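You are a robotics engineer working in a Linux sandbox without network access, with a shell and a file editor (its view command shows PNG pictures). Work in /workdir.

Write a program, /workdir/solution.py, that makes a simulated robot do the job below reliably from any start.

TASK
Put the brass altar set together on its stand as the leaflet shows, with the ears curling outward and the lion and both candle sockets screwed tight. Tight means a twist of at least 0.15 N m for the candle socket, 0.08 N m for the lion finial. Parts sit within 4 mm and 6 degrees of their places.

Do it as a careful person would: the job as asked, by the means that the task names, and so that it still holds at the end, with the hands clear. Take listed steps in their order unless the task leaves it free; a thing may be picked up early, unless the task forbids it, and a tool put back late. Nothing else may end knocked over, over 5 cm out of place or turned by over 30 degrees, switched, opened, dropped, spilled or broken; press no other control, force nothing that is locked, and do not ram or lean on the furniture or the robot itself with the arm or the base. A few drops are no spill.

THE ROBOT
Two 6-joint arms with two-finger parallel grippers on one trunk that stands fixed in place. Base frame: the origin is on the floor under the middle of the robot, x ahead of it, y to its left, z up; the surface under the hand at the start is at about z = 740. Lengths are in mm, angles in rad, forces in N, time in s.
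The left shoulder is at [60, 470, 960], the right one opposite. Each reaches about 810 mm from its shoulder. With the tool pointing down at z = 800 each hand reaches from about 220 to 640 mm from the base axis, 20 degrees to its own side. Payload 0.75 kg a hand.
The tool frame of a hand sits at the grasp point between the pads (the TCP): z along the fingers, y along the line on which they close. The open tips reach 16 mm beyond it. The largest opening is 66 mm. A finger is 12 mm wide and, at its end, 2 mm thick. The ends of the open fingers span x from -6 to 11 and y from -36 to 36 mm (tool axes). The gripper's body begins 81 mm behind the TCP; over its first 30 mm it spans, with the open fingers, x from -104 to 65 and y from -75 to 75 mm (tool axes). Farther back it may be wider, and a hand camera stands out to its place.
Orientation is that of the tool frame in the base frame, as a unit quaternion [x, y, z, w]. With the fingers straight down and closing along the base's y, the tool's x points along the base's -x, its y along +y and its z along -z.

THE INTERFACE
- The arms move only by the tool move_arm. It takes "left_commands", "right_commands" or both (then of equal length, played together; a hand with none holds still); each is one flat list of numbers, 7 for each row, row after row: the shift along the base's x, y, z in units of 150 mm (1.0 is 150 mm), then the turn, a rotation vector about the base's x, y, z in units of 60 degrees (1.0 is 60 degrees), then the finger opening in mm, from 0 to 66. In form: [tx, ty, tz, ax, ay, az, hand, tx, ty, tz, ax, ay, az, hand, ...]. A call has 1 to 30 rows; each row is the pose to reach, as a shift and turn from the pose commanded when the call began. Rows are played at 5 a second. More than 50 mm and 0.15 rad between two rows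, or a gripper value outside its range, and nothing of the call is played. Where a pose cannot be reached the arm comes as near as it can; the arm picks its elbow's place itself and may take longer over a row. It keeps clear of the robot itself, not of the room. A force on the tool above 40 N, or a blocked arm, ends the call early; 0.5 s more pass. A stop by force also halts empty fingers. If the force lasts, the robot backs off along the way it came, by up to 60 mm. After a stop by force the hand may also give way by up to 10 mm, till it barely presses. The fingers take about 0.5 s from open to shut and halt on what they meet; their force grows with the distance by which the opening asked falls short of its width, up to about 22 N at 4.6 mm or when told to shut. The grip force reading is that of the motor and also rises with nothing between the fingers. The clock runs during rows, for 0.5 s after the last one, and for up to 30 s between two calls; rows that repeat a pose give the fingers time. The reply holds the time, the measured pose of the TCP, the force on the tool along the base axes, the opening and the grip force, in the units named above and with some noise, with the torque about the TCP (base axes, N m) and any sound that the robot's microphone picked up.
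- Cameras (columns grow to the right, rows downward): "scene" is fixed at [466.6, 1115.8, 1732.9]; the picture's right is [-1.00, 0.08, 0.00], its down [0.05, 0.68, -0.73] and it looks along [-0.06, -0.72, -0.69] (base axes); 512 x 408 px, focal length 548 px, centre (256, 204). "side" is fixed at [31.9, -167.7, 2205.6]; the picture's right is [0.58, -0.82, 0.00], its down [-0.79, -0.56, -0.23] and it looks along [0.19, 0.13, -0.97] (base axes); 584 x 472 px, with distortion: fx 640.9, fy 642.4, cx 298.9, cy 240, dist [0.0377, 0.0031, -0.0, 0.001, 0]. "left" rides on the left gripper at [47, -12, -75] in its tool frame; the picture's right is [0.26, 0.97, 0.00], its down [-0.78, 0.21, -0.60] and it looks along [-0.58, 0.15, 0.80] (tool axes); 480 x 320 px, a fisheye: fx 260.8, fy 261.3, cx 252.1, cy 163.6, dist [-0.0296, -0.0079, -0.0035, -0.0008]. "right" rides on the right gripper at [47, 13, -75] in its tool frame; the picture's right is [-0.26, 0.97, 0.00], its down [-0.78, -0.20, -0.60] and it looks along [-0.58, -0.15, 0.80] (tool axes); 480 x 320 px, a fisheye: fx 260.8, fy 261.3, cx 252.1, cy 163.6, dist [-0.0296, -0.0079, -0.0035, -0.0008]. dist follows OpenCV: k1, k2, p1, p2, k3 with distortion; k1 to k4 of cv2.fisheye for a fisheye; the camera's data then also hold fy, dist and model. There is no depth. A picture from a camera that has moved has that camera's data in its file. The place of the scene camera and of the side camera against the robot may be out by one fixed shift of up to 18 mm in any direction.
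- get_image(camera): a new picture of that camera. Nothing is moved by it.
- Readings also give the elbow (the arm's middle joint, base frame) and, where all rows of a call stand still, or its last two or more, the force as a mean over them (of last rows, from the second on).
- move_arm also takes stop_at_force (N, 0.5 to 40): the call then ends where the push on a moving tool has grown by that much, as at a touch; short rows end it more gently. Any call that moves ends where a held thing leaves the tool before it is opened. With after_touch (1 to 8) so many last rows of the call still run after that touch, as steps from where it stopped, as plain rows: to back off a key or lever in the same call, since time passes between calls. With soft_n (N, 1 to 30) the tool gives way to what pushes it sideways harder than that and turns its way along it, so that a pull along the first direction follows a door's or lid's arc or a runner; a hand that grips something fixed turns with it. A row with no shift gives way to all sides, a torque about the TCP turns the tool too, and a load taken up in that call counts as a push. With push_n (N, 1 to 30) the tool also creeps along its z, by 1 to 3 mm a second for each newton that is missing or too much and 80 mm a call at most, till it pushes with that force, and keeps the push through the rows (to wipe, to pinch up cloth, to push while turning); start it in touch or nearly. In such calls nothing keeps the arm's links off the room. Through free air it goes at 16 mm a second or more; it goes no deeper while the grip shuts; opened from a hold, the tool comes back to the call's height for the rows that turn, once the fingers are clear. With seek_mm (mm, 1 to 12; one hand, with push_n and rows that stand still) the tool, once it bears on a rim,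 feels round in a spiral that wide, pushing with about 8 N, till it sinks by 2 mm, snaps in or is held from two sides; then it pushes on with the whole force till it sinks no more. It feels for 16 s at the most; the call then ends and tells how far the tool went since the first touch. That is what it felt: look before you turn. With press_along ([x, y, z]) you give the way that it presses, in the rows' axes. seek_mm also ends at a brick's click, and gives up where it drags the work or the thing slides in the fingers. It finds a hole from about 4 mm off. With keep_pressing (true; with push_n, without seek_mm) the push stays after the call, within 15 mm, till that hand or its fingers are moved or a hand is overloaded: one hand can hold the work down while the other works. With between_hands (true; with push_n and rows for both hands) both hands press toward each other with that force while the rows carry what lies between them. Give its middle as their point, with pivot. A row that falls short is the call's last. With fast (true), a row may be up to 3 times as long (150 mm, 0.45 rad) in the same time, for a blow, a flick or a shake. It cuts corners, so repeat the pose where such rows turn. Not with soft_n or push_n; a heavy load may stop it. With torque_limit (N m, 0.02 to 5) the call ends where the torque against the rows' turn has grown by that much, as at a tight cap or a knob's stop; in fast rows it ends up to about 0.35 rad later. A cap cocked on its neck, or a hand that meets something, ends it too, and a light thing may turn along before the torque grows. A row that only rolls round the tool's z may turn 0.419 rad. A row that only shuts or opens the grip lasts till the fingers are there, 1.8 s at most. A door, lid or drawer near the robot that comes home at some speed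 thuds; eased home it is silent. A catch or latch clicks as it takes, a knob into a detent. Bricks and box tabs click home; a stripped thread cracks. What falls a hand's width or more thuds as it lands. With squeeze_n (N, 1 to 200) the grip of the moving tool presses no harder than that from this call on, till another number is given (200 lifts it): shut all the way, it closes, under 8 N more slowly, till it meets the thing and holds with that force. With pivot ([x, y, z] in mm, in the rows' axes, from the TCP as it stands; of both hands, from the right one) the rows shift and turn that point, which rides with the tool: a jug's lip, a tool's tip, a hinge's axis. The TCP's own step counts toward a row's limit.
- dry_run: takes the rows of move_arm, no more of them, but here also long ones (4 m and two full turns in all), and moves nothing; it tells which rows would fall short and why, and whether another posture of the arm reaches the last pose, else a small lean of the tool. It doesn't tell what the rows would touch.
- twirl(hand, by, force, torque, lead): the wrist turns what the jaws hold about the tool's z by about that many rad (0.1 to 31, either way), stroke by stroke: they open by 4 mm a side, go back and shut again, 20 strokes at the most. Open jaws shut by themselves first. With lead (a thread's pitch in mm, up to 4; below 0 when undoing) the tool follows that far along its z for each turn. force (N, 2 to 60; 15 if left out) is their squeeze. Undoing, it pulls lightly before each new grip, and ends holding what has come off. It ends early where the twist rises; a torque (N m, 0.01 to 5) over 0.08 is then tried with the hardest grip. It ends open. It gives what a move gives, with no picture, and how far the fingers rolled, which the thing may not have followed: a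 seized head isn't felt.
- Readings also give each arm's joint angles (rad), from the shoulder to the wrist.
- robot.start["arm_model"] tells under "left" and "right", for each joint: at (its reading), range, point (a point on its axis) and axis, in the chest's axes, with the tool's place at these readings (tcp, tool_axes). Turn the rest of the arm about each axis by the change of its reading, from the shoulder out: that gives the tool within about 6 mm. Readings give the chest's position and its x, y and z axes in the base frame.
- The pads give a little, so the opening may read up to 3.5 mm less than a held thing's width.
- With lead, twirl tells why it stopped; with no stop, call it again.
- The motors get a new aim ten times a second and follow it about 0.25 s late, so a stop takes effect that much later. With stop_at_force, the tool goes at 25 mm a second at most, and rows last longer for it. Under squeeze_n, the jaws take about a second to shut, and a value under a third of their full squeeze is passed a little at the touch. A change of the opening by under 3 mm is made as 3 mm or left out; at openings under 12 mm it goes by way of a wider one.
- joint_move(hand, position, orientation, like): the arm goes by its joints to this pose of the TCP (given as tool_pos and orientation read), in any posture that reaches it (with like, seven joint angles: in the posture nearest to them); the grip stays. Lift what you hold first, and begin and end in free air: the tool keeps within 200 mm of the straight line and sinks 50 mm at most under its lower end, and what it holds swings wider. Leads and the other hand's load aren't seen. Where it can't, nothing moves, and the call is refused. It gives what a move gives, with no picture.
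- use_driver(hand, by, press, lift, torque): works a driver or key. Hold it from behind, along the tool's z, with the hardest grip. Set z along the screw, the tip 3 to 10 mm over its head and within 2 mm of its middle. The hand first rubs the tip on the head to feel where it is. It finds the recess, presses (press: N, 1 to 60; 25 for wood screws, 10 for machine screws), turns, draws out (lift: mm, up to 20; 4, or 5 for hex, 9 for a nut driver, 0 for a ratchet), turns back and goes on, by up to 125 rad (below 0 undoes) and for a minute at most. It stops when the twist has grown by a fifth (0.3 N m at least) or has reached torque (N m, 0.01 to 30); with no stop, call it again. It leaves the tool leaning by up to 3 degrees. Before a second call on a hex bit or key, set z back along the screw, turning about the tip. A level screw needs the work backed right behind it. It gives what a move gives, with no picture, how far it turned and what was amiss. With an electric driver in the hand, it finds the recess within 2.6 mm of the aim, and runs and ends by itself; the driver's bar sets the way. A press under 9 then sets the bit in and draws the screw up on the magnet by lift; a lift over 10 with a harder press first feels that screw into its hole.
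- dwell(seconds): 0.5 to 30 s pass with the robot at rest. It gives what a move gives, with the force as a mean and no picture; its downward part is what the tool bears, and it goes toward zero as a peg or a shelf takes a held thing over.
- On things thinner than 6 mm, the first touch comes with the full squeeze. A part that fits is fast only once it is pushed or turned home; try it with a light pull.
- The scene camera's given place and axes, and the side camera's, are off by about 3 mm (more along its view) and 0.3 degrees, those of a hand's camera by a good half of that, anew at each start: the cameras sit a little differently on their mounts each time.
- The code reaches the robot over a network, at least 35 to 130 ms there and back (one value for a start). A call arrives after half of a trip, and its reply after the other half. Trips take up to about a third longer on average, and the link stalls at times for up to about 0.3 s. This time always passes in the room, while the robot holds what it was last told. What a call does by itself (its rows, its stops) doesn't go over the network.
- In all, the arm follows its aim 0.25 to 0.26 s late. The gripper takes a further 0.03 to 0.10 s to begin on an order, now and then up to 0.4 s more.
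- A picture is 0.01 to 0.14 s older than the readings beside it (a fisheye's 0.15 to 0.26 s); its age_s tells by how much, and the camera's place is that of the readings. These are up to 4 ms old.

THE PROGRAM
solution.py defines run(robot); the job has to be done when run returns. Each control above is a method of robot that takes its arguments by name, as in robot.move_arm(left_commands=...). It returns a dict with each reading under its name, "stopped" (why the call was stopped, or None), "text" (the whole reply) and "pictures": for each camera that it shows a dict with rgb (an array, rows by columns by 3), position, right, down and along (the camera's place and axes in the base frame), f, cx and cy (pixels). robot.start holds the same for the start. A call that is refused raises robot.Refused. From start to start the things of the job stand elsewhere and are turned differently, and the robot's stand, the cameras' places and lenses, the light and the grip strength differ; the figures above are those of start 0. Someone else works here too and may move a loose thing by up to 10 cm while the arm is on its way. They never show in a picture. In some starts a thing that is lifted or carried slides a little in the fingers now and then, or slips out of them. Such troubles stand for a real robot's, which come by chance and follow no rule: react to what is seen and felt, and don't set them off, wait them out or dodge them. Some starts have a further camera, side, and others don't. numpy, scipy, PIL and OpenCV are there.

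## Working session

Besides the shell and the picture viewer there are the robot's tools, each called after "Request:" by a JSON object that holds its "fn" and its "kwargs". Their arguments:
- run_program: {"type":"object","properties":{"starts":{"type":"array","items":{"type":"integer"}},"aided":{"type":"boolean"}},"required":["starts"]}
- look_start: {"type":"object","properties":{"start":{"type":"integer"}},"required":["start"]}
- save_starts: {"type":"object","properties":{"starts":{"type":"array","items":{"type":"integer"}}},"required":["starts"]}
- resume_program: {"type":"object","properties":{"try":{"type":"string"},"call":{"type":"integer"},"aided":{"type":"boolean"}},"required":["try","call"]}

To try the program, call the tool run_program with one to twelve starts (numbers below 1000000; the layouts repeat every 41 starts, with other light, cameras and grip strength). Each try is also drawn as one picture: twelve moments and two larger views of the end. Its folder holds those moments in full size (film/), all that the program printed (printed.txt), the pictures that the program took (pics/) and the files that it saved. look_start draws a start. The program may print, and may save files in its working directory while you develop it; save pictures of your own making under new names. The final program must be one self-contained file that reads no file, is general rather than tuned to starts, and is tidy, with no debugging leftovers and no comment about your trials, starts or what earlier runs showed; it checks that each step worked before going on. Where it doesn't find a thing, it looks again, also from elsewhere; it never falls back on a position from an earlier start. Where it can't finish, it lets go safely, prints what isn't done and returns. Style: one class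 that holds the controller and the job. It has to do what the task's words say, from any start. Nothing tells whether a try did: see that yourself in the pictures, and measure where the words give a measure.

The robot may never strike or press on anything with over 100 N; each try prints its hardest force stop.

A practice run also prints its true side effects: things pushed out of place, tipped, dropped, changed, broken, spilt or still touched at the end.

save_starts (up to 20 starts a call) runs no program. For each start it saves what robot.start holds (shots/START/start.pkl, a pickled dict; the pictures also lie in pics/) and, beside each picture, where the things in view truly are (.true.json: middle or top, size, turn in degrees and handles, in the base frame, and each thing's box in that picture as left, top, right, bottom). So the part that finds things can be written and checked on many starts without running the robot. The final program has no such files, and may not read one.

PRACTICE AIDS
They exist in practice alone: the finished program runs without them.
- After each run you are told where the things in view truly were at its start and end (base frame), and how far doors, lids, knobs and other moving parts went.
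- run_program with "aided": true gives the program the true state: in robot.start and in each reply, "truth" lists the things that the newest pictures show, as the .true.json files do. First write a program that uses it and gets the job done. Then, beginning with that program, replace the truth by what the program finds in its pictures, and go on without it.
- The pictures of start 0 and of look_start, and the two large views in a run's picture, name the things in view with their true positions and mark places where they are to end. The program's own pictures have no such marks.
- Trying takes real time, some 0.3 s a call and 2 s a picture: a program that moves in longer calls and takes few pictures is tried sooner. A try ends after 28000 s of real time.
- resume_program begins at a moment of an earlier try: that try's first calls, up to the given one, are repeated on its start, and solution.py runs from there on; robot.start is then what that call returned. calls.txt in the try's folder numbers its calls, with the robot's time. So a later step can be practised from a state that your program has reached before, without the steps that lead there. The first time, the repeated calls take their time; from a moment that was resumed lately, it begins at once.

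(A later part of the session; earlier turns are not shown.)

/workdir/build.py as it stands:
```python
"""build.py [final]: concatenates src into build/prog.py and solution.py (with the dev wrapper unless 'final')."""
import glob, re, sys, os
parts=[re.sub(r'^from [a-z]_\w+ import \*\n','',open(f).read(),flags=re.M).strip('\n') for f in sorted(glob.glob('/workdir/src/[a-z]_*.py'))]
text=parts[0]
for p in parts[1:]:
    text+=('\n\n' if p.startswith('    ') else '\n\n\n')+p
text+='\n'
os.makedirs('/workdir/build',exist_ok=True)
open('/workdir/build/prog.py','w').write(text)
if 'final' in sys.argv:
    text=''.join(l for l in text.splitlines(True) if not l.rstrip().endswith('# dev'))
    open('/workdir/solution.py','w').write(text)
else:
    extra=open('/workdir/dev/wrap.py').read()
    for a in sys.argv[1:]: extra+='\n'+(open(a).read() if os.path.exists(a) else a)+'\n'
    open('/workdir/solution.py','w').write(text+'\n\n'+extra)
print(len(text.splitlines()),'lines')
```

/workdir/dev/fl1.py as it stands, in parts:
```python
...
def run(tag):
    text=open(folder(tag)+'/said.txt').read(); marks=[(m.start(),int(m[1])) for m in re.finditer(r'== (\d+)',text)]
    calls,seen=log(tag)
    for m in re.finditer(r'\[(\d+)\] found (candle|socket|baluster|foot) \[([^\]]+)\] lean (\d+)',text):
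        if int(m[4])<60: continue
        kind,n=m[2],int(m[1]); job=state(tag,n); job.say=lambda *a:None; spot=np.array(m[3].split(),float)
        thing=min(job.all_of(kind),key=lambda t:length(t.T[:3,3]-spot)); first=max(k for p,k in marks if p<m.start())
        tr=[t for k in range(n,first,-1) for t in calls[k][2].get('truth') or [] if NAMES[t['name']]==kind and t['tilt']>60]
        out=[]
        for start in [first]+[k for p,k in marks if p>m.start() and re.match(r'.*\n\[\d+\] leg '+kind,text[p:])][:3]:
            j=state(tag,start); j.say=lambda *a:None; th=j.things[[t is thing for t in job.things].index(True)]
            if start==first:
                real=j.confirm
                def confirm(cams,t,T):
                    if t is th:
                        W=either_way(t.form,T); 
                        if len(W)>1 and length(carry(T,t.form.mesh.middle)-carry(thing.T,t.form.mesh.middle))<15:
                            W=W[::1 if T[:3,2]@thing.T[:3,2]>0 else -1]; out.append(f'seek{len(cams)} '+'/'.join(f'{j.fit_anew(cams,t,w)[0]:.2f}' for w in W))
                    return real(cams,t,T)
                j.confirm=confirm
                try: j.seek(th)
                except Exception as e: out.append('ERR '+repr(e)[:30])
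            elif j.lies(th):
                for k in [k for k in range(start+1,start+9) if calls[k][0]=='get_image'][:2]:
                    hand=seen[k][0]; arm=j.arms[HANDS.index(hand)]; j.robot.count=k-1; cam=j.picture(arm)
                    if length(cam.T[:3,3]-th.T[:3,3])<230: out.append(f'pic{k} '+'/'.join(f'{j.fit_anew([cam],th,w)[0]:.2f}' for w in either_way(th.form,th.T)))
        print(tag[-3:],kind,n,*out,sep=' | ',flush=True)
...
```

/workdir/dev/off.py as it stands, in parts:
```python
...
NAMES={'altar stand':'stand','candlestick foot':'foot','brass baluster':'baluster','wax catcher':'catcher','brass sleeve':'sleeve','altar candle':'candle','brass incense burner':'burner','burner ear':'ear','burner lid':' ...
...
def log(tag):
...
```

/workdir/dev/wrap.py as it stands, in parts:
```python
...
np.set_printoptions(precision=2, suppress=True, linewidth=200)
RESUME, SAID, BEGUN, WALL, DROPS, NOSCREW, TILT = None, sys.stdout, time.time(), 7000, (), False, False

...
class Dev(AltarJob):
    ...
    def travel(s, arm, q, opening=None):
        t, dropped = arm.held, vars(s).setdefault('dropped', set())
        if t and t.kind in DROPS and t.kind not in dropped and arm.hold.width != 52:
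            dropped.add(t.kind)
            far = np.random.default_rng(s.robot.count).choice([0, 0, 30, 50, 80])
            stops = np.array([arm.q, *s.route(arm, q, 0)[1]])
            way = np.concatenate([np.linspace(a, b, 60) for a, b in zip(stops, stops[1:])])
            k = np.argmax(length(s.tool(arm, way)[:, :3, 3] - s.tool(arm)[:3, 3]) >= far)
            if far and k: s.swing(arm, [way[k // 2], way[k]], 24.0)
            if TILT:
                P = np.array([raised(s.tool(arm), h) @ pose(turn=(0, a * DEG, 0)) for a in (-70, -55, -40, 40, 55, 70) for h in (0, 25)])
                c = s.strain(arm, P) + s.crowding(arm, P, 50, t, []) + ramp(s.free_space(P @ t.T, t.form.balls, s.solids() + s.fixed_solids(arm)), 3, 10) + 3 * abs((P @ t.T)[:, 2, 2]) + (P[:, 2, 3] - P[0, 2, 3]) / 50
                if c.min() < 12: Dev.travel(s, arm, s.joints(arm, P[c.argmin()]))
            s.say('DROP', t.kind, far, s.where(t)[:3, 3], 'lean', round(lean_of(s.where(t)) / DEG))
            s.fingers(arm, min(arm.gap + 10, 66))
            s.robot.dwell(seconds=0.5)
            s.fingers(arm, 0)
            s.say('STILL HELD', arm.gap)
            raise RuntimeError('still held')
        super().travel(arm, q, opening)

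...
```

```bash
cd /workdir; grep -B3 "stopped short" runs/03*/said.txt | sed 's#runs/##; s#/said.txt##; s/  */ /g' | cut -c1-170 | head -70; grep -c "stopped short" runs/03[28]*/printed.txt | grep -v ":0"; cat runs/038_start92/printed.txt runs/038_start102/printed.txt | cut -c1-120
```

```text
030_start42-== 50 t=120 cpu=46 burner
030_start42-[50] leg burner left cost 14.58 pitch 60.0 width 5 slide
030_start42-[53] near burner 0.7 0.51 moved [ 0.01 -0.01 0.01 -0.46 0.11 0.02]
030_start42:[55] SETBACK the left hand was stopped short
030_start42-== 56 t=140 cpu=48 burner
030_start42-[56] leg burner left cost 11.45 pitch 60.0 width 5 slide
030_start42-[59] near burner 0.74 0.76 moved [ 0.01 0.01 -0.04 0.22 0.18 0. ]
030_start42:[61] SETBACK the left hand was stopped short
030_start42-== 62 t=157 cpu=50 burner
030_start42-[62] leg burner left cost 13.87 pitch 60.0 width 5 slide
030_start42-[64] near burner 0.73 0.76 moved [ 0.01 0. 0.05 0.61 -0.73 0. ]
030_start42:[66] SETBACK the left hand was stopped short
--
030_start42-[67] leg burner left cost 13.73 pitch 60.0 width 5 slide
030_start42-[70] shifted burner 0.18 0.57 [ 0. 0. 0.82 5.54 -5.19 0. ]
030_start42-[70] near burner 0.57 0.49 moved [-0. -0. 0.82 3.58 -6.65 -0. ]
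030_start42:[71] SETBACK the left hand was stopped short
--
030_start75-[165] view 0.72 0.61 199.0 cos -0.37 changed [ 0.61 3.03 -0.29]
030_start75-[167] hover [-1.43 -0.91 -0.75] lean 0.2
030_start75-[169] hover [0.36 0.95 1.85] lean 0.4
030_start75:[170] SETBACK the right hand was stopped short
--
033_start132-[553] at 0.8 0.85 off [-0.28 0.28 -0.11 0.46 -1.36 1.67]
033_start132-[556] gap 5.5 of 6 moved [ 0.01 0.57 -0. ]
033_start132-[558] held 0.41 in hand [-0.03 0.47 0.02 -2. 0.1 0.68] gap 5.5
033_start132:[561] SETBACK the right hand was stopped short
033_start132-== 562 t=1108 cpu=92 foot
033_start132-[562] leg foot right cost 0.23 pitch 46.0 width 6 
033_start132:[565] SETBACK the right hand was stopped short
033_start132-== 566 t=1115 cpu=93 foot
033_start132-[566] leg foot right cost 0.24 pitch 46.0 width 6 
033_start132:[569] SETBACK the right hand was stopped short
033_start132-== 570 t=1122 cpu=93 foot
033_start132-[570] leg foot right cost 0.23 pitch 46.0 width 6 
033_start132-[572] shifted foot -0.1 0.47 [ 0.35 11.68 -0.86 0.28 0.04 -0.02]
033_start132:[573] SETBACK the right hand was stopped short
033_start132-== 574 t=1132 cpu=94 foot
033_start132-[574] leg foot right cost 0.48 pitch 57.0 width 6 
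033_start132:[577] SETBACK the right hand was stopped short
033_start132-== 578 t=1140 cpu=95 foot
033_start132-[578] leg foot right cost 0.5 pitch 59.0 width 6 
033_start132:[581] SETBACK the right hand was stopped short
033_start132-== 582 t=1146 cpu=95 foot
033_start132-[582] leg foot right cost 0.53 pitch 61.0 width 6 
033_start132:[585] SETBACK the right hand was stopped short
033_start132-== 586 t=1153 cpu=96 foot
033_start132-[586] leg foot right cost 0.55 pitch 63.0 width 6 
033_start132:[589] SETBACK the right hand was stopped short
033_start132-== 590 t=1160 cpu=96 foot
033_start132-[590] leg foot right cost 0.58 pitch 65.0 width 6 
033_start132:[593] SETBACK the right hand was stopped short
033_start132-== 594 t=1166 cpu=97 foot
033_start132-[594] leg foot right cost 0.62 pitch 67.0 width 6 
033_start132:[597] SETBACK the right hand was stopped short
033_start132-== 598 t=1172 cpu=98 foot
033_start132-[598] leg foot right cost 0.64 pitch 68.0 width 6 
033_start132:[601] SETBACK the right hand was stopped short
033_start132-== 602 t=1179 cpu=98 foot
033_start132-[602] leg foot right cost 0.66 pitch 70.0 width 6 
033_start132:[605] SETBACK the right hand was stopped short
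033_start132-== 606 t=1185 cpu=99 foot
033_start132-[606] leg foot right cost 0.65 pitch 69.0 width 6 
033_start132:[609] SETBACK the right hand was stopped short
033_start132-== 610 t=1192 cpu=99 foot
033_start132-[610] leg foot right cost 0.68 pitch 71.0 width 6 
033_start132:[613] SETBACK the right hand was stopped short
033_start132-== 614 t=1197 cpu=100 foot
033_start132-[614] leg foot right cost 0.69 pitch 71.0 width 6 
033_start132:[617] SETBACK the right hand was stopped short
runs/032_start50/printed.txt:1
runs/038_start102/printed.txt:1
runs/038_start92/printed.txt:1
runs/038_start98/printed.txt:2
Setback: the left hand was stopped short.
The lion went down 6.01 turns and took 0.38 N m.
The socket went down 4.00 turns and took 0.22 N m.
The socket went down 4.00 turns and took 0.28 N m.
The altar set is together.
Setback: the right hand was stopped short.
The lion went down 6.01 turns and took 0.45 N m.
Setback: the foot slid through the fingers.
The socket went down 4.00 turns and took 0.30 N m.
The socket went down 4.00 turns and took 0.24 N m.
The altar set is together.
```

```bash
cd /workdir; python - <<'E'
import glob,re
for f in sorted(glob.glob('runs/0[23]*/said.txt')):
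    if '029_' in f or '028_' in f: continue
    L=open(f).read().split('\n')
    for i,l in enumerate(L):
        if 'slipped out' in l and not any('DROP' in x for x in L[max(i-3,0):i]):
            prev=[x for x in L[max(i-4,0):i] if 'stopped:' not in x][-1]; kind=l.split()[3]
            fd=next((x for x in L[i:i+8] if 'found '+kind in x),'-')
            print(f.split('/')[1],l.split()[0],kind,'after',' '.join(prev.split()[:2]),'|',re.sub(' +',' ',fd)[:60])
E
```

```text
024_start2 [48] burner after [46] held | [66] found burner [473.65 500.54 740.03] lean 0
025_start31 [550] baluster after [548] gap | [557] found baluster [440.94 262.11 740. ] lean 0
025_start31 [617] catcher after [615] gap | [625] found catcher [ 528.77 -444.13 740. ] lean 0
026_start34 [49] sleeve after [47] held | [58] found sleeve [ 564.84 -232.88 751.52] lean 89
026_start37 [213] lion after [211] gap | [220] found lion [356.47 179.15 756.15] lean 97
026_start37 [571] foot after [570] held | -
026_start38 [229] lion after [227] gap | [238] found lion [607.31 300.36 755.69] lean 97
030_start46 [161] lid after [159] held | [170] found lid [ 611.65 -131.39 739.99] lean 0
030_start62 [601] sleeve after [599] gap | [608] found sleeve [255.98 -2.81 740.02] lean 0
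030_start62 [618] sleeve after [616] held | [626] found sleeve [271.8 -10.48 752.17] lean 89
033_start97 [217] lion after [215] leg | [224] found lion [456.1 241.08 755.28] lean 97
033_start97 [665] catcher after [663] held | [672] found catcher [543.18 406.22 739.99] lean 0
035_start64 [193] lion after [191] gap | [200] found lion [ 575.07 -251.55 755.8 ] lean 98
035_start65 [515] sleeve after [513] gap | [523] found sleeve [276.92 20.67 740.01] lean 0
035_start70 [367] baluster after [365] held | [375] found baluster [ 588.36 -182.55 762.98] lean 104
035_start76 [438] catcher after [436] gap | [446] found catcher [404. 491.9 740. ] lean 0
037_start80 [143] lid after [141] held | [150] found lid [ 352.55 -155.08 739.99] lean 0
037_start80 [182] lion after [180] gap | [191] found lion [266.23 21.49 755.72] lean 98
037_start87 [159] lid after [157] held | [167] found lid [359.72 26.06 739.99] lean 0
039_start104 [67] burner after [65] held | [75] found burner [429.39 383.85 740.02] lean 0
039_start107 [206] lion after [204] gap | [215] found lion [455.85 241.32 755.65] lean 98
```

```bash
cd /workdir; sed -i 's/            if TILT:/            if t.kind in TILT:/; s/7000, (), False, False/7000, (), False, ()/' dev/wrap.py; cat > dev/tilts.py <<'E'
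"""python tilts.py RUN: the last true tilt of each part that isn't upright."""
from off import *
for d in sorted(glob.glob(f'/workdir/runs/{sys.argv[1]}_*')):
    calls,seen=log(d.split('/')[-1]); last={}
    for n in sorted(calls):
        for t in calls[n][2].get('truth') or []:
            if t['centre'][2]>810 and n>max(calls)-400:
                key=(NAMES[t['name']],round(t['centre'][2]/8),t['centre'][1]>[x for x in calls[0][2]['truth'] if x['name']=='altar stand'][0]['centre'][1])
                last[key[0],key[2]]=t['tilt']
    print(d.split('/')[-1],len(last),[(k[0],v) for k,v in last.items() if v>2])
E
python build.py "WALL=20000" "DROPS=('lid','lion','catcher','baluster','socket','candle')" "NOSCREW=True" "TILT=('lion','baluster','socket','candle')"; cp -r src old/src042
```

```text
2282 lines
```

Request:
{"fn": "run_program", "kwargs": {"starts": [111,112,113,114,115,117,118,119], "aided": true}}

```text
start 111: the program ran to its end; ended at 2360 s after 1077 calls; force stops 0; side effects: none; picture: runs/042_start111/film.png
truly, at the start (base frame, mm): altar stand middle [418.0, 141.0, 755.0], turned -89.0 degrees; candlestick foot middle [546.0, 217.0, 822.0], turned 149.0 degrees; brass baluster middle [307.0, 262.0, 763.0], turned 110.0 degrees; wax catcher middle [258.0, 356.0, 753.0], turned -4.0 degrees; brass sleeve middle [446.0, 433.0, 760.0], turned -84.0 degrees; altar candle middle [259.0, -118.0, 781.0], turned -94.0 degrees; candlestick foot middle [418.0, -115.0, 822.0], turned 35.0 degrees; brass baluster middle [570.0, -166.0, 763.0], turned 98.0 degrees; wax catcher middle [504.0, -325.0, 753.0], turned 147.0 degrees; brass sleeve middle [573.0, 105.0, 760.0], turned 25.0 degrees; altar candle middle [246.0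, -277.0, 781.0], turned -94.0 degrees; brass incense burner middle [395.0, 542.0, 791.0], turned 99.0 degrees; burner ear middle [254.0, -177.0, 787.0], turned -94.0 degrees; burner ear middle [250.0, -233.0, 787.0], turned -94.0 degrees; burner lid middle [242.0, 74.0, 761.0], turned -116.0 degrees; candle socket middle [304.0, 465.0, 756.0], turned 94.0 degrees
truly, at the end (base frame, mm): altar stand middle [418.0, 141.0, 755.0], turned -89.0 degrees; candlestick foot middle [418.0, 278.0, 846.0], turned 163.0 degrees; brass baluster middle [418.0, 277.0, 829.0], turned -95.0 degrees; wax catcher middle [418.0, 278.0, 865.0], turned -20.0 degrees; brass sleeve middle [418.0, 278.0, 898.0], turned -113.0 degrees; altar candle middle [258.0, -117.0, 781.0], turned -95.0 degrees; candlestick foot middle [420.0, 4.0, 846.0], turned 49.0 degrees; brass baluster middle [420.0, 5.0, 829.0], turned -82.0 degrees; wax catcher middle [421.0, 4.0, 865.0], turned -158.0 degrees; brass sleeve middle [420.0, 3.0, 898.0], turned 10.0 degrees; altar candle middle [245.0, -277.0, 781.0], turned -95.0 degrees; brass incense burner middle [418.0, 141.0, 815.0], turned -89.0 degrees; burner ear middle [418.0, 212.0, 865.0], turned 91.0 degrees; burner ear middle [419.0, 69.0, 865.0], turned -89.0 degrees; burner lid middle [419.0, 141.0, 881.0], turned -87.0 degrees; candle socket middle [411.0, 274.0, 933.0], turned 46.0 degrees
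Setback: the burner is no longer where it was.
Setback: the lid slipped out of the fingers.
Setback: the lion slipped out of the fingers.
Setback: the baluster slipped out of the fingers.
Setback: the catcher slipped out of the fingers.
Setback: the socket slipped out of the fingers.
Setback: the socket isn't to be seen.
Setback: the socket isn't to be seen.
Setback: the socket isn't to be seen.
Setback: the socket isn't to be seen.
Setback: the socket isn't to be seen.
Setback: the socket isn't to be seen.
Setback: the left hand was stopped short.
Setback: the left hand was stopped short.
Setback: the left hand was stopped short.
Setback: the left hand was stopped short.
Setback: the left hand was stopped short.
Setback: the left hand was stopped short.
Not done: socket, socket, candle, candle.
wall 3086 in calls 2714

start 112: the program ran to its end; ended at 1580 s after 750 calls; force stops 0; side effects: none; picture: runs/042_start112/film.png
truly, at the start (base frame, mm): altar stand middle [515.0, 100.0, 755.0], turned -90.0 degrees; candlestick foot middle [367.0, 372.0, 822.0], turned 81.0 degrees; brass baluster middle [475.0, 425.0, 763.0], turned -2.0 degrees; wax catcher middle [364.0, 103.0, 753.0], turned -132.0 degrees; brass sleeve middle [344.0, 203.0, 760.0], turned 167.0 degrees; altar candle middle [334.0, -178.0, 781.0], turned -86.0 degrees; candlestick foot middle [616.0, -156.0, 822.0], turned -144.0 degrees; brass baluster middle [546.0, -253.0, 763.0], turned -103.0 degrees; wax catcher middle [544.0, -398.0, 753.0], turned 164.0 degrees; brass sleeve middle [641.0, 197.0, 760.0], turned 130.0 degrees; altar candle middle [345.0, -338.0, 781.0], turned -86.0 degrees; brass incense burner middle [639.0, 344.0, 791.0], turned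 78.0 degrees; burner ear middle [338.0, -237.0, 787.0], turned -86.0 degrees; burner ear middle [342.0, -293.0, 787.0], turned -86.0 degrees; burner lid middle [506.0, -163.0, 761.0], turned -96.0 degrees; candle socket middle [421.0, 8.0, 756.0], turned 77.0 degrees
truly, at the end (base frame, mm): altar stand middle [515.0, 100.0, 755.0], turned -90.0 degrees; candlestick foot middle [517.0, 237.0, 846.0], turned 51.0 degrees; brass baluster middle [517.0, 237.0, 829.0], turned -38.0 degrees; wax catcher middle [517.0, 237.0, 865.0], turned -114.0 degrees; brass sleeve middle [517.0, 237.0, 898.0], turned -180.0 degrees; altar candle middle [517.0, 237.0, 973.0], turned -30.0 degrees; candlestick foot middle [516.0, -37.0, 846.0], turned -129.0 degrees; brass baluster middle [515.0, -36.0, 829.0], turned -42.0 degrees; wax catcher middle [515.0, -36.0, 865.0], turned -116.0 degrees; brass sleeve middle [515.0, -36.0, 898.0], turned 175.0 degrees; altar candle middle [516.0, -37.0, 973.0], turned 36.0 degrees; brass incense burner middle [515.0, 99.0, 815.0], turned 90.0 degrees; burner ear middle [516.0, 170.0, 865.0], turned 90.0 degrees; burner ear middle [515.0, 28.0, 865.0], turned -90.0 degrees; burner lid middle [515.0, 99.0, 881.0], turned -90.0 degrees; candle socket middle [517.0, 237.0, 938.0], turned 77.0 degrees
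Setback: the lid is no longer where it was.
Setback: the lid slipped out of the fingers.
Setback: the lion slipped out of the fingers.
Setback: the baluster slipped out of the fingers.
Setback: the catcher slipped out of the fingers.
Setback: the socket slipped out of the fingers.
Setback: the candle slipped out of the fingers.
Setback: the fingers missed the candle.
Setback: the candle is no longer where it was.
The altar set is together.
wall 2220 in calls 1956

start 113: the program ran to its end; ended at 1400 s after 672 calls; force stops 0; side effects: none; picture: runs/042_start113/film.png
truly, at the start (base frame, mm): altar stand middle [488.0, 32.0, 755.0], turned -91.0 degrees; candlestick foot middle [678.0, 88.0, 822.0], turned 130.0 degrees; brass baluster middle [353.0, 275.0, 763.0], turned 44.0 degrees; wax catcher middle [460.0, 439.0, 753.0], turned -159.0 degrees; brass sleeve middle [371.0, 149.0, 760.0], turned -26.0 degrees; altar candle middle [324.0, -270.0, 781.0], turned -89.0 degrees; candlestick foot middle [594.0, -263.0, 822.0], turned -166.0 degrees; brass baluster middle [491.0, -343.0, 763.0], turned -13.0 degrees; wax catcher middle [530.0, -442.0, 753.0], turned 172.0 degrees; brass sleeve middle [348.0, 214.0, 760.0], turned 14.0 degrees; altar candle middle [328.0, -430.0, 781.0], turned -89.0 degrees; brass incense burner middle [606.0, 404.0, 791.0], turned 58.0 degrees; burner ear middle [326.0, -329.0, 787.0], turned -89.0 degrees; burner ear middle [327.0, -385.0, 787.0], turned -89.0 degrees; burner lid middle [463.0, -232.0, 761.0], turned -47.0 degrees; candle socket middle [536.0, 275.0, 756.0], turned -12.0 degrees
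truly, at the end (base frame, mm): altar stand middle [488.0, 32.0, 755.0], turned -91.0 degrees; candlestick foot middle [491.0, 169.0, 846.0], turned 53.0 degrees; brass baluster middle [492.0, 169.0, 829.0], turned 134.0 degrees; wax catcher middle [491.0, 169.0, 865.0], turned 141.0 degrees; brass sleeve middle [487.0, -105.0, 898.0], turned -56.0 degrees; altar candle middle [487.0, -105.0, 973.0], turned -120.0 degrees; candlestick foot middle [486.0, -105.0, 846.0], turned -136.0 degrees; brass baluster middle [487.0, -105.0, 829.0], turned 51.0 degrees; wax catcher middle [487.0, -105.0, 865.0], turned -147.0 degrees; brass sleeve middle [492.0, 169.0, 898.0], turned 38.0 degrees; altar candle middle [492.0, 169.0, 973.0], turned -3.0 degrees; brass incense burner middle [489.0, 32.0, 815.0], turned -91.0 degrees; burner ear middle [490.0, 103.0, 865.0], turned 89.0 degrees; burner ear middle [489.0, -40.0, 865.0], turned -91.0 degrees; burner lid middle [490.0, 33.0, 881.0], turned -90.0 degrees; candle socket middle [491.0, 169.0, 938.0], turned 2.0 degrees
Setback: the lid slipped out of the fingers.
Setback: the lid is no longer where it was.
Setback: the lion slipped out of the fingers.
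Setback: the baluster slipped out of the fingers.
Setback: the catcher slipped out of the fingers.
Setback: the socket slipped out of the fingers.
Setback: the candle slipped out of the fingers.
The altar set is together.
wall 2114 in calls 1873

start 114: the program ran to its end; ended at 1407 s after 660 calls; force stops 0; side effects: none; picture: runs/042_start114/film.png
truly, at the start (base frame, mm): altar stand middle [398.0, 116.0, 755.0], turned -94.0 degrees; candlestick foot middle [324.0, 472.0, 822.0], turned -23.0 degrees; brass baluster middle [404.0, 359.0, 763.0], turned -107.0 degrees; wax catcher middle [250.0, 229.0, 753.0], turned -79.0 degrees; brass sleeve middle [557.0, 216.0, 760.0], turned 115.0 degrees; altar candle middle [227.0, -173.0, 781.0], turned -91.0 degrees; candlestick foot middle [503.0, -183.0, 822.0], turned -18.0 degrees; brass baluster middle [556.0, -315.0, 763.0], turned -94.0 degrees; wax catcher middle [454.0, -372.0, 753.0], turned 87.0 degrees; brass sleeve middle [257.0, -77.0, 760.0], turned -169.0 degrees; altar candle middle [225.0, -333.0, 781.0], turned -91.0 degrees; brass incense burner middle [620.0, 506.0, 791.0], turned 180.0 degrees; burner ear middle [226.0, -232.0, 787.0], turned -91.0 degrees; burner ear middle [226.0, -288.0, 787.0], turned -91.0 degrees; burner lid middle [527.0, 136.0, 761.0], turned -73.0 degrees; candle socket middle [264.0, 342.0, 756.0], turned 1.0 degrees
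truly, at the end (base frame, mm): altar stand middle [398.0, 117.0, 755.0], turned -94.0 degrees; candlestick foot middle [407.0, 255.0, 846.0], turned -86.0 degrees; brass baluster middle [407.0, 255.0, 829.0], turned -49.0 degrees; wax catcher middle [406.0, 256.0, 865.0], turned 6.0 degrees; brass sleeve middle [407.0, 255.0, 898.0], turned 125.0 degrees; altar candle middle [388.0, -21.0, 973.0], turned -169.0 degrees; candlestick foot middle [388.0, -21.0, 846.0], turned 11.0 degrees; brass baluster middle [388.0, -20.0, 829.0], turned 154.0 degrees; wax catcher middle [388.0, -21.0, 865.0], turned 177.0 degrees; brass sleeve middle [387.0, -21.0, 898.0], turned 142.0 degrees; altar candle middle [407.0, 255.0, 973.0], turned 48.0 degrees; brass incense burner middle [397.0, 116.0, 815.0], turned 85.0 degrees; burner ear middle [403.0, 188.0, 865.0], turned 85.0 degrees; burner ear middle [392.0, 46.0, 865.0], turned -95.0 degrees; burner lid middle [397.0, 115.0, 881.0], turned -95.0 degrees; candle socket middle [407.0, 255.0, 938.0], turned -134.0 degrees
Setback: the lid slipped out of the fingers.
Setback: the lion slipped out of the fingers.
Setback: the baluster slipped out of the fingers.
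Setback: the catcher slipped out of the fingers.
Setback: the socket slipped out of the fingers.
Setback: the candle slipped out of the fingers.
The altar set is together.
wall 2157 in calls 1912

start 115: the program ran to its end; ended at 3357 s after 1512 calls; force stops 0; side effects: lu candle1 on the floor; picture: runs/042_start115/film.png
truly, at the start (base frame, mm): altar stand middle [461.0, 44.0, 755.0], turned -92.0 degrees; candlestick foot middle [277.0, 222.0, 822.0], turned 0.0 degrees; brass baluster middle [269.0, 322.0, 763.0], turned 47.0 degrees; wax catcher middle [622.0, 160.0, 753.0], turned 74.0 degrees; brass sleeve middle [320.0, 145.0, 760.0], turned 94.0 degrees; altar candle middle [286.0, -256.0, 781.0], turned -90.0 degrees; candlestick foot middle [544.0, -282.0, 822.0], turned 93.0 degrees; brass baluster middle [625.0, -317.0, 763.0], turned -173.0 degrees; wax catcher middle [474.0, -470.0, 753.0], turned -58.0 degrees; brass sleeve middle [433.0, 271.0, 760.0], turned 77.0 degrees; altar candle middle [285.0, -416.0, 781.0], turned -90.0 degrees; brass incense burner middle [653.0, 403.0, 791.0], turned 156.0 degrees; burner ear middle [286.0, -315.0, 787.0], turned -90.0 degrees; burner ear middle [286.0, -371.0, 787.0], turned -90.0 degrees; burner lid middle [454.0, -312.0, 761.0], turned 96.0 degrees; candle socket middle [442.0, 327.0, 756.0], turned 109.0 degrees
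truly, at the end (base frame, mm): altar stand middle [461.0, 44.0, 755.0], turned -92.0 degrees; candlestick foot middle [469.0, 181.0, 846.0], turned 12.0 degrees; brass baluster middle [470.0, 181.0, 829.0], turned 0.0 degrees; wax catcher middle [469.0, 181.0, 865.0], turned 84.0 degrees; brass sleeve middle [457.0, -93.0, 898.0], turned 64.0 degrees; altar candle middle [285.0, -258.0, 781.0], turned -91.0 degrees; candlestick foot middle [457.0, -94.0, 846.0], turned 105.0 degrees; brass baluster middle [456.0, -93.0, 829.0], turned -10.0 degrees; wax catcher middle [457.0, -94.0, 865.0], turned -71.0 degrees; brass sleeve middle [469.0, 181.0, 898.0], turned 124.0 degrees; altar candle middle [14.0, -427.0, 8.0], turned -82.0 degrees; brass incense burner middle [462.0, 43.0, 815.0], turned 88.0 degrees; burner ear middle [465.0, 115.0, 865.0], turned 88.0 degrees; burner ear middle [460.0, -28.0, 865.0], turned -92.0 degrees; burner lid middle [463.0, 44.0, 881.0], turned 88.0 degrees; candle socket middle [469.0, 181.0, 938.0], turned 142.0 degrees
Setback: the lid slipped out of the fingers.
Setback: the lion slipped out of the fingers.
Setback: the baluster slipped out of the fingers.
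Setback: the catcher slipped out of the fingers.
Setback: the socket slipped out of the fingers.
Setback: the candle slipped out of the fingers.
Setback: the candle isn't to be seen.
Setback: the candle isn't to be seen.
Setback: the candle isn't to be seen.
Setback: the candle isn't to be seen.
Setback: the candle isn't to be seen.
Setback: the candle isn't to be seen.
Setback: the candle isn't to be seen.
Setback: the candle isn't to be seen.
Setback: the candle isn't to be seen.
Setback: the candle isn't to be seen.
Setback: the candle isn't to be seen.
Setback: the candle isn't to be seen.
Setback: the candle isn't to be seen.
Setback: the candle isn't to be seen.
Setback: the candle isn't to be seen.
Setback: the candle isn't to be seen.
Setback: the candle isn't to be seen.
Not done: candle, candle.
wall 4035 in calls 3640

start 117: the program ran to its end; ended at 1603 s after 770 calls; force stops 0; side effects: none; picture: runs/042_start117/film.png
truly, at the start (base frame, mm): altar stand middle [461.0, 226.0, 755.0], turned -95.0 degrees; candlestick foot middle [314.0, 186.0, 822.0], turned -89.0 degrees; brass baluster middle [496.0, 585.0, 763.0], turned -86.0 degrees; wax catcher middle [398.0, 496.0, 753.0], turned -108.0 degrees; brass sleeve middle [307.0, 557.0, 760.0], turned -3.0 degrees; altar candle middle [302.0, -130.0, 781.0], turned -89.0 degrees; candlestick foot middle [542.0, -206.0, 822.0], turned -7.0 degrees; brass baluster middle [404.0, -49.0, 763.0], turned -152.0 degrees; wax catcher middle [405.0, -393.0, 753.0], turned -103.0 degrees; brass sleeve middle [439.0, -231.0, 760.0], turned 51.0 degrees; altar candle middle [304.0, -290.0, 781.0], turned -89.0 degrees; brass incense burner middle [636.0, 339.0, 791.0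], turned -66.0 degrees; burner ear middle [303.0, -189.0, 787.0], turned -89.0 degrees; burner ear middle [303.0, -245.0, 787.0], turned -89.0 degrees; burner lid middle [566.0, -105.0, 761.0], turned 93.0 degrees; candle socket middle [343.0, 8.0, 756.0], turned -1.0 degrees
truly, at the end (base frame, mm): altar stand middle [461.0, 226.0, 755.0], turned -95.0 degrees; candlestick foot middle [473.0, 364.0, 846.0], turned -49.0 degrees; brass baluster middle [474.0, 364.0, 829.0], turned -92.0 degrees; wax catcher middle [473.0, 365.0, 865.0], turned -85.0 degrees; brass sleeve middle [474.0, 364.0, 898.0], turned -41.0 degrees; altar candle middle [473.0, 364.0, 973.0], turned 64.0 degrees; candlestick foot middle [450.0, 90.0, 846.0], turned 6.0 degrees; brass baluster middle [451.0, 91.0, 829.0], turned -89.0 degrees; wax catcher middle [451.0, 91.0, 865.0], turned -152.0 degrees; brass sleeve middle [450.0, 91.0, 898.0], turned -58.0 degrees; altar candle middle [450.0, 90.0, 973.0], turned -170.0 degrees; brass incense burner middle [461.0, 226.0, 815.0], turned -95.0 degrees; burner ear middle [468.0, 297.0, 865.0], turned 86.0 degrees; burner ear middle [455.0, 155.0, 865.0], turned -95.0 degrees; burner lid middle [462.0, 225.0, 881.0], turned 85.0 degrees; candle socket middle [473.0, 364.0, 938.0], turned -26.0 degrees
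Setback: the lid slipped out of the fingers.
Setback: the lion slipped out of the fingers.
Setback: the baluster slipped out of the fingers.
Setback: the catcher slipped out of the fingers.
Setback: the catcher slipped out of the fingers.
Setback: the socket slipped out of the fingers.
Setback: the candle slipped out of the fingers.
The altar set is together.
wall 2367 in calls 2095

start 118: the program ran to its end; ended at 1597 s after 807 calls; force stops 0; side effects: none; picture: runs/042_start118/film.png
truly, at the start (base frame, mm): altar stand middle [407.0, 110.0, 755.0], turned -89.0 degrees; candlestick foot middle [319.0, 541.0, 822.0], turned 111.0 degrees; brass baluster middle [283.0, 143.0, 763.0], turned -125.0 degrees; wax catcher middle [562.0, 192.0, 753.0], turned -4.0 degrees; brass sleeve middle [292.0, 302.0, 760.0], turned 106.0 degrees; altar candle middle [248.0, -160.0, 781.0], turned -92.0 degrees; candlestick foot middle [574.0, -171.0, 822.0], turned -83.0 degrees; brass baluster middle [447.0, -189.0, 763.0], turned -22.0 degrees; wax catcher middle [407.0, -330.0, 753.0], turned -44.0 degrees; brass sleeve middle [370.0, -145.0, 760.0], turned 104.0 degrees; altar candle middle [243.0, -320.0, 781.0], turned -92.0 degrees; brass incense burner middle [467.0, 432.0, 791.0], turned 29.0 degrees; burner ear middle [246.0, -219.0, 787.0], turned -92.0 degrees; burner ear middle [245.0, -275.0, 787.0], turned -92.0 degrees; burner lid middle [568.0, -32.0, 761.0], turned -113.0 degrees; candle socket middle [509.0, 88.0, 756.0], turned -163.0 degrees
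truly, at the end (base frame, mm): altar stand middle [407.0, 110.0, 755.0], turned -90.0 degrees; candlestick foot middle [407.0, 247.0, 846.0], turned 36.0 degrees; brass baluster middle [408.0, 247.0, 829.0], turned 98.0 degrees; wax catcher middle [407.0, 247.0, 865.0], turned -6.0 degrees; brass sleeve middle [407.0, 247.0, 898.0], turned 36.0 degrees; altar candle middle [407.0, 247.0, 973.0], turned -141.0 degrees; candlestick foot middle [408.0, -27.0, 846.0], turned -67.0 degrees; brass baluster middle [408.0, -27.0, 829.0], turned 96.0 degrees; wax catcher middle [408.0, -28.0, 865.0], turned 23.0 degrees; brass sleeve middle [409.0, -27.0, 898.0], turned 134.0 degrees; altar candle middle [408.0, -27.0, 973.0], turned -179.0 degrees; brass incense burner middle [407.0, 109.0, 815.0], turned -89.0 degrees; burner ear middle [407.0, 181.0, 865.0], turned 91.0 degrees; burner ear middle [408.0, 38.0, 865.0], turned -89.0 degrees; burner lid middle [408.0, 108.0, 881.0], turned -88.0 degrees; candle socket middle [407.0, 247.0, 938.0], turned 167.0 degrees
Setback: the lid slipped out of the fingers.
Setback: the lion slipped out of the fingers.
Setback: the baluster slipped out of the fingers.
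Setback: the catcher slipped out of the fingers.
Setback: the socket slipped out of the fingers.
Setback: the candle slipped out of the fingers.
The altar set is together.
wall 2711 in calls 2432

start 119: the program ran to its end; ended at 1502 s after 756 calls; force stops 0; side effects: none; picture: runs/042_start119/film.png
truly, at the start (base frame, mm): altar stand middle [475.0, 74.0, 755.0], turned -88.0 degrees; candlestick foot middle [637.0, 221.0, 822.0], turned 91.0 degrees; brass baluster middle [392.0, 421.0, 763.0], turned -35.0 degrees; wax catcher middle [303.0, 290.0, 753.0], turned -77.0 degrees; brass sleeve middle [275.0, 515.0, 760.0], turned 152.0 degrees; altar candle middle [323.0, -248.0, 781.0], turned -106.0 degrees; candlestick foot middle [579.0, -187.0, 822.0], turned -6.0 degrees; brass baluster middle [471.0, -202.0, 763.0], turned -141.0 degrees; wax catcher middle [530.0, -336.0, 753.0], turned -130.0 degrees; brass sleeve middle [296.0, 85.0, 760.0], turned 72.0 degrees; altar candle middle [278.0, -402.0, 781.0], turned -106.0 degrees; brass incense burner middle [589.0, 448.0, 791.0], turned -111.0 degrees; burner ear middle [306.0, -305.0, 787.0], turned -106.0 degrees; burner ear middle [291.0, -359.0, 787.0], turned -106.0 degrees; burner lid middle [309.0, -13.0, 761.0], turned -62.0 degrees; candle socket middle [371.0, 87.0, 756.0], turned 113.0 degrees
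truly, at the end (base frame, mm): altar stand middle [475.0, 74.0, 755.0], turned -88.0 degrees; candlestick foot middle [471.0, 212.0, 846.0], turned 78.0 degrees; brass baluster middle [471.0, 212.0, 829.0], turned -33.0 degrees; wax catcher middle [471.0, 213.0, 865.0], turned -105.0 degrees; brass sleeve middle [471.0, 213.0, 898.0], turned 119.0 degrees; altar candle middle [482.0, -63.0, 973.0], turned 17.0 degrees; candlestick foot middle [481.0, -63.0, 846.0], turned 11.0 degrees; brass baluster middle [482.0, -62.0, 829.0], turned 175.0 degrees; wax catcher middle [481.0, -63.0, 865.0], turned -111.0 degrees; brass sleeve middle [482.0, -62.0, 898.0], turned 71.0 degrees; altar candle middle [471.0, 212.0, 973.0], turned 25.0 degrees; brass incense burner middle [476.0, 74.0, 815.0], turned 92.0 degrees; burner ear middle [473.0, 145.0, 865.0], turned 92.0 degrees; burner ear middle [479.0, 3.0, 865.0], turned -87.0 degrees; burner lid middle [477.0, 73.0, 881.0], turned -88.0 degrees; candle socket middle [471.0, 212.0, 938.0], turned -78.0 degrees
Setback: the socket slipped out of the fingers.
Setback: the ear slipped out of the fingers.
Setback: the lid slipped out of the fingers.
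Setback: the lion slipped out of the fingers.
Setback: the baluster slipped out of the fingers.
Setback: the catcher slipped out of the fingers.
Setback: the sleeve slipped out of the fingers.
Setback: the candle slipped out of the fingers.
The altar set is together.
wall 2248 in calls 1988
```

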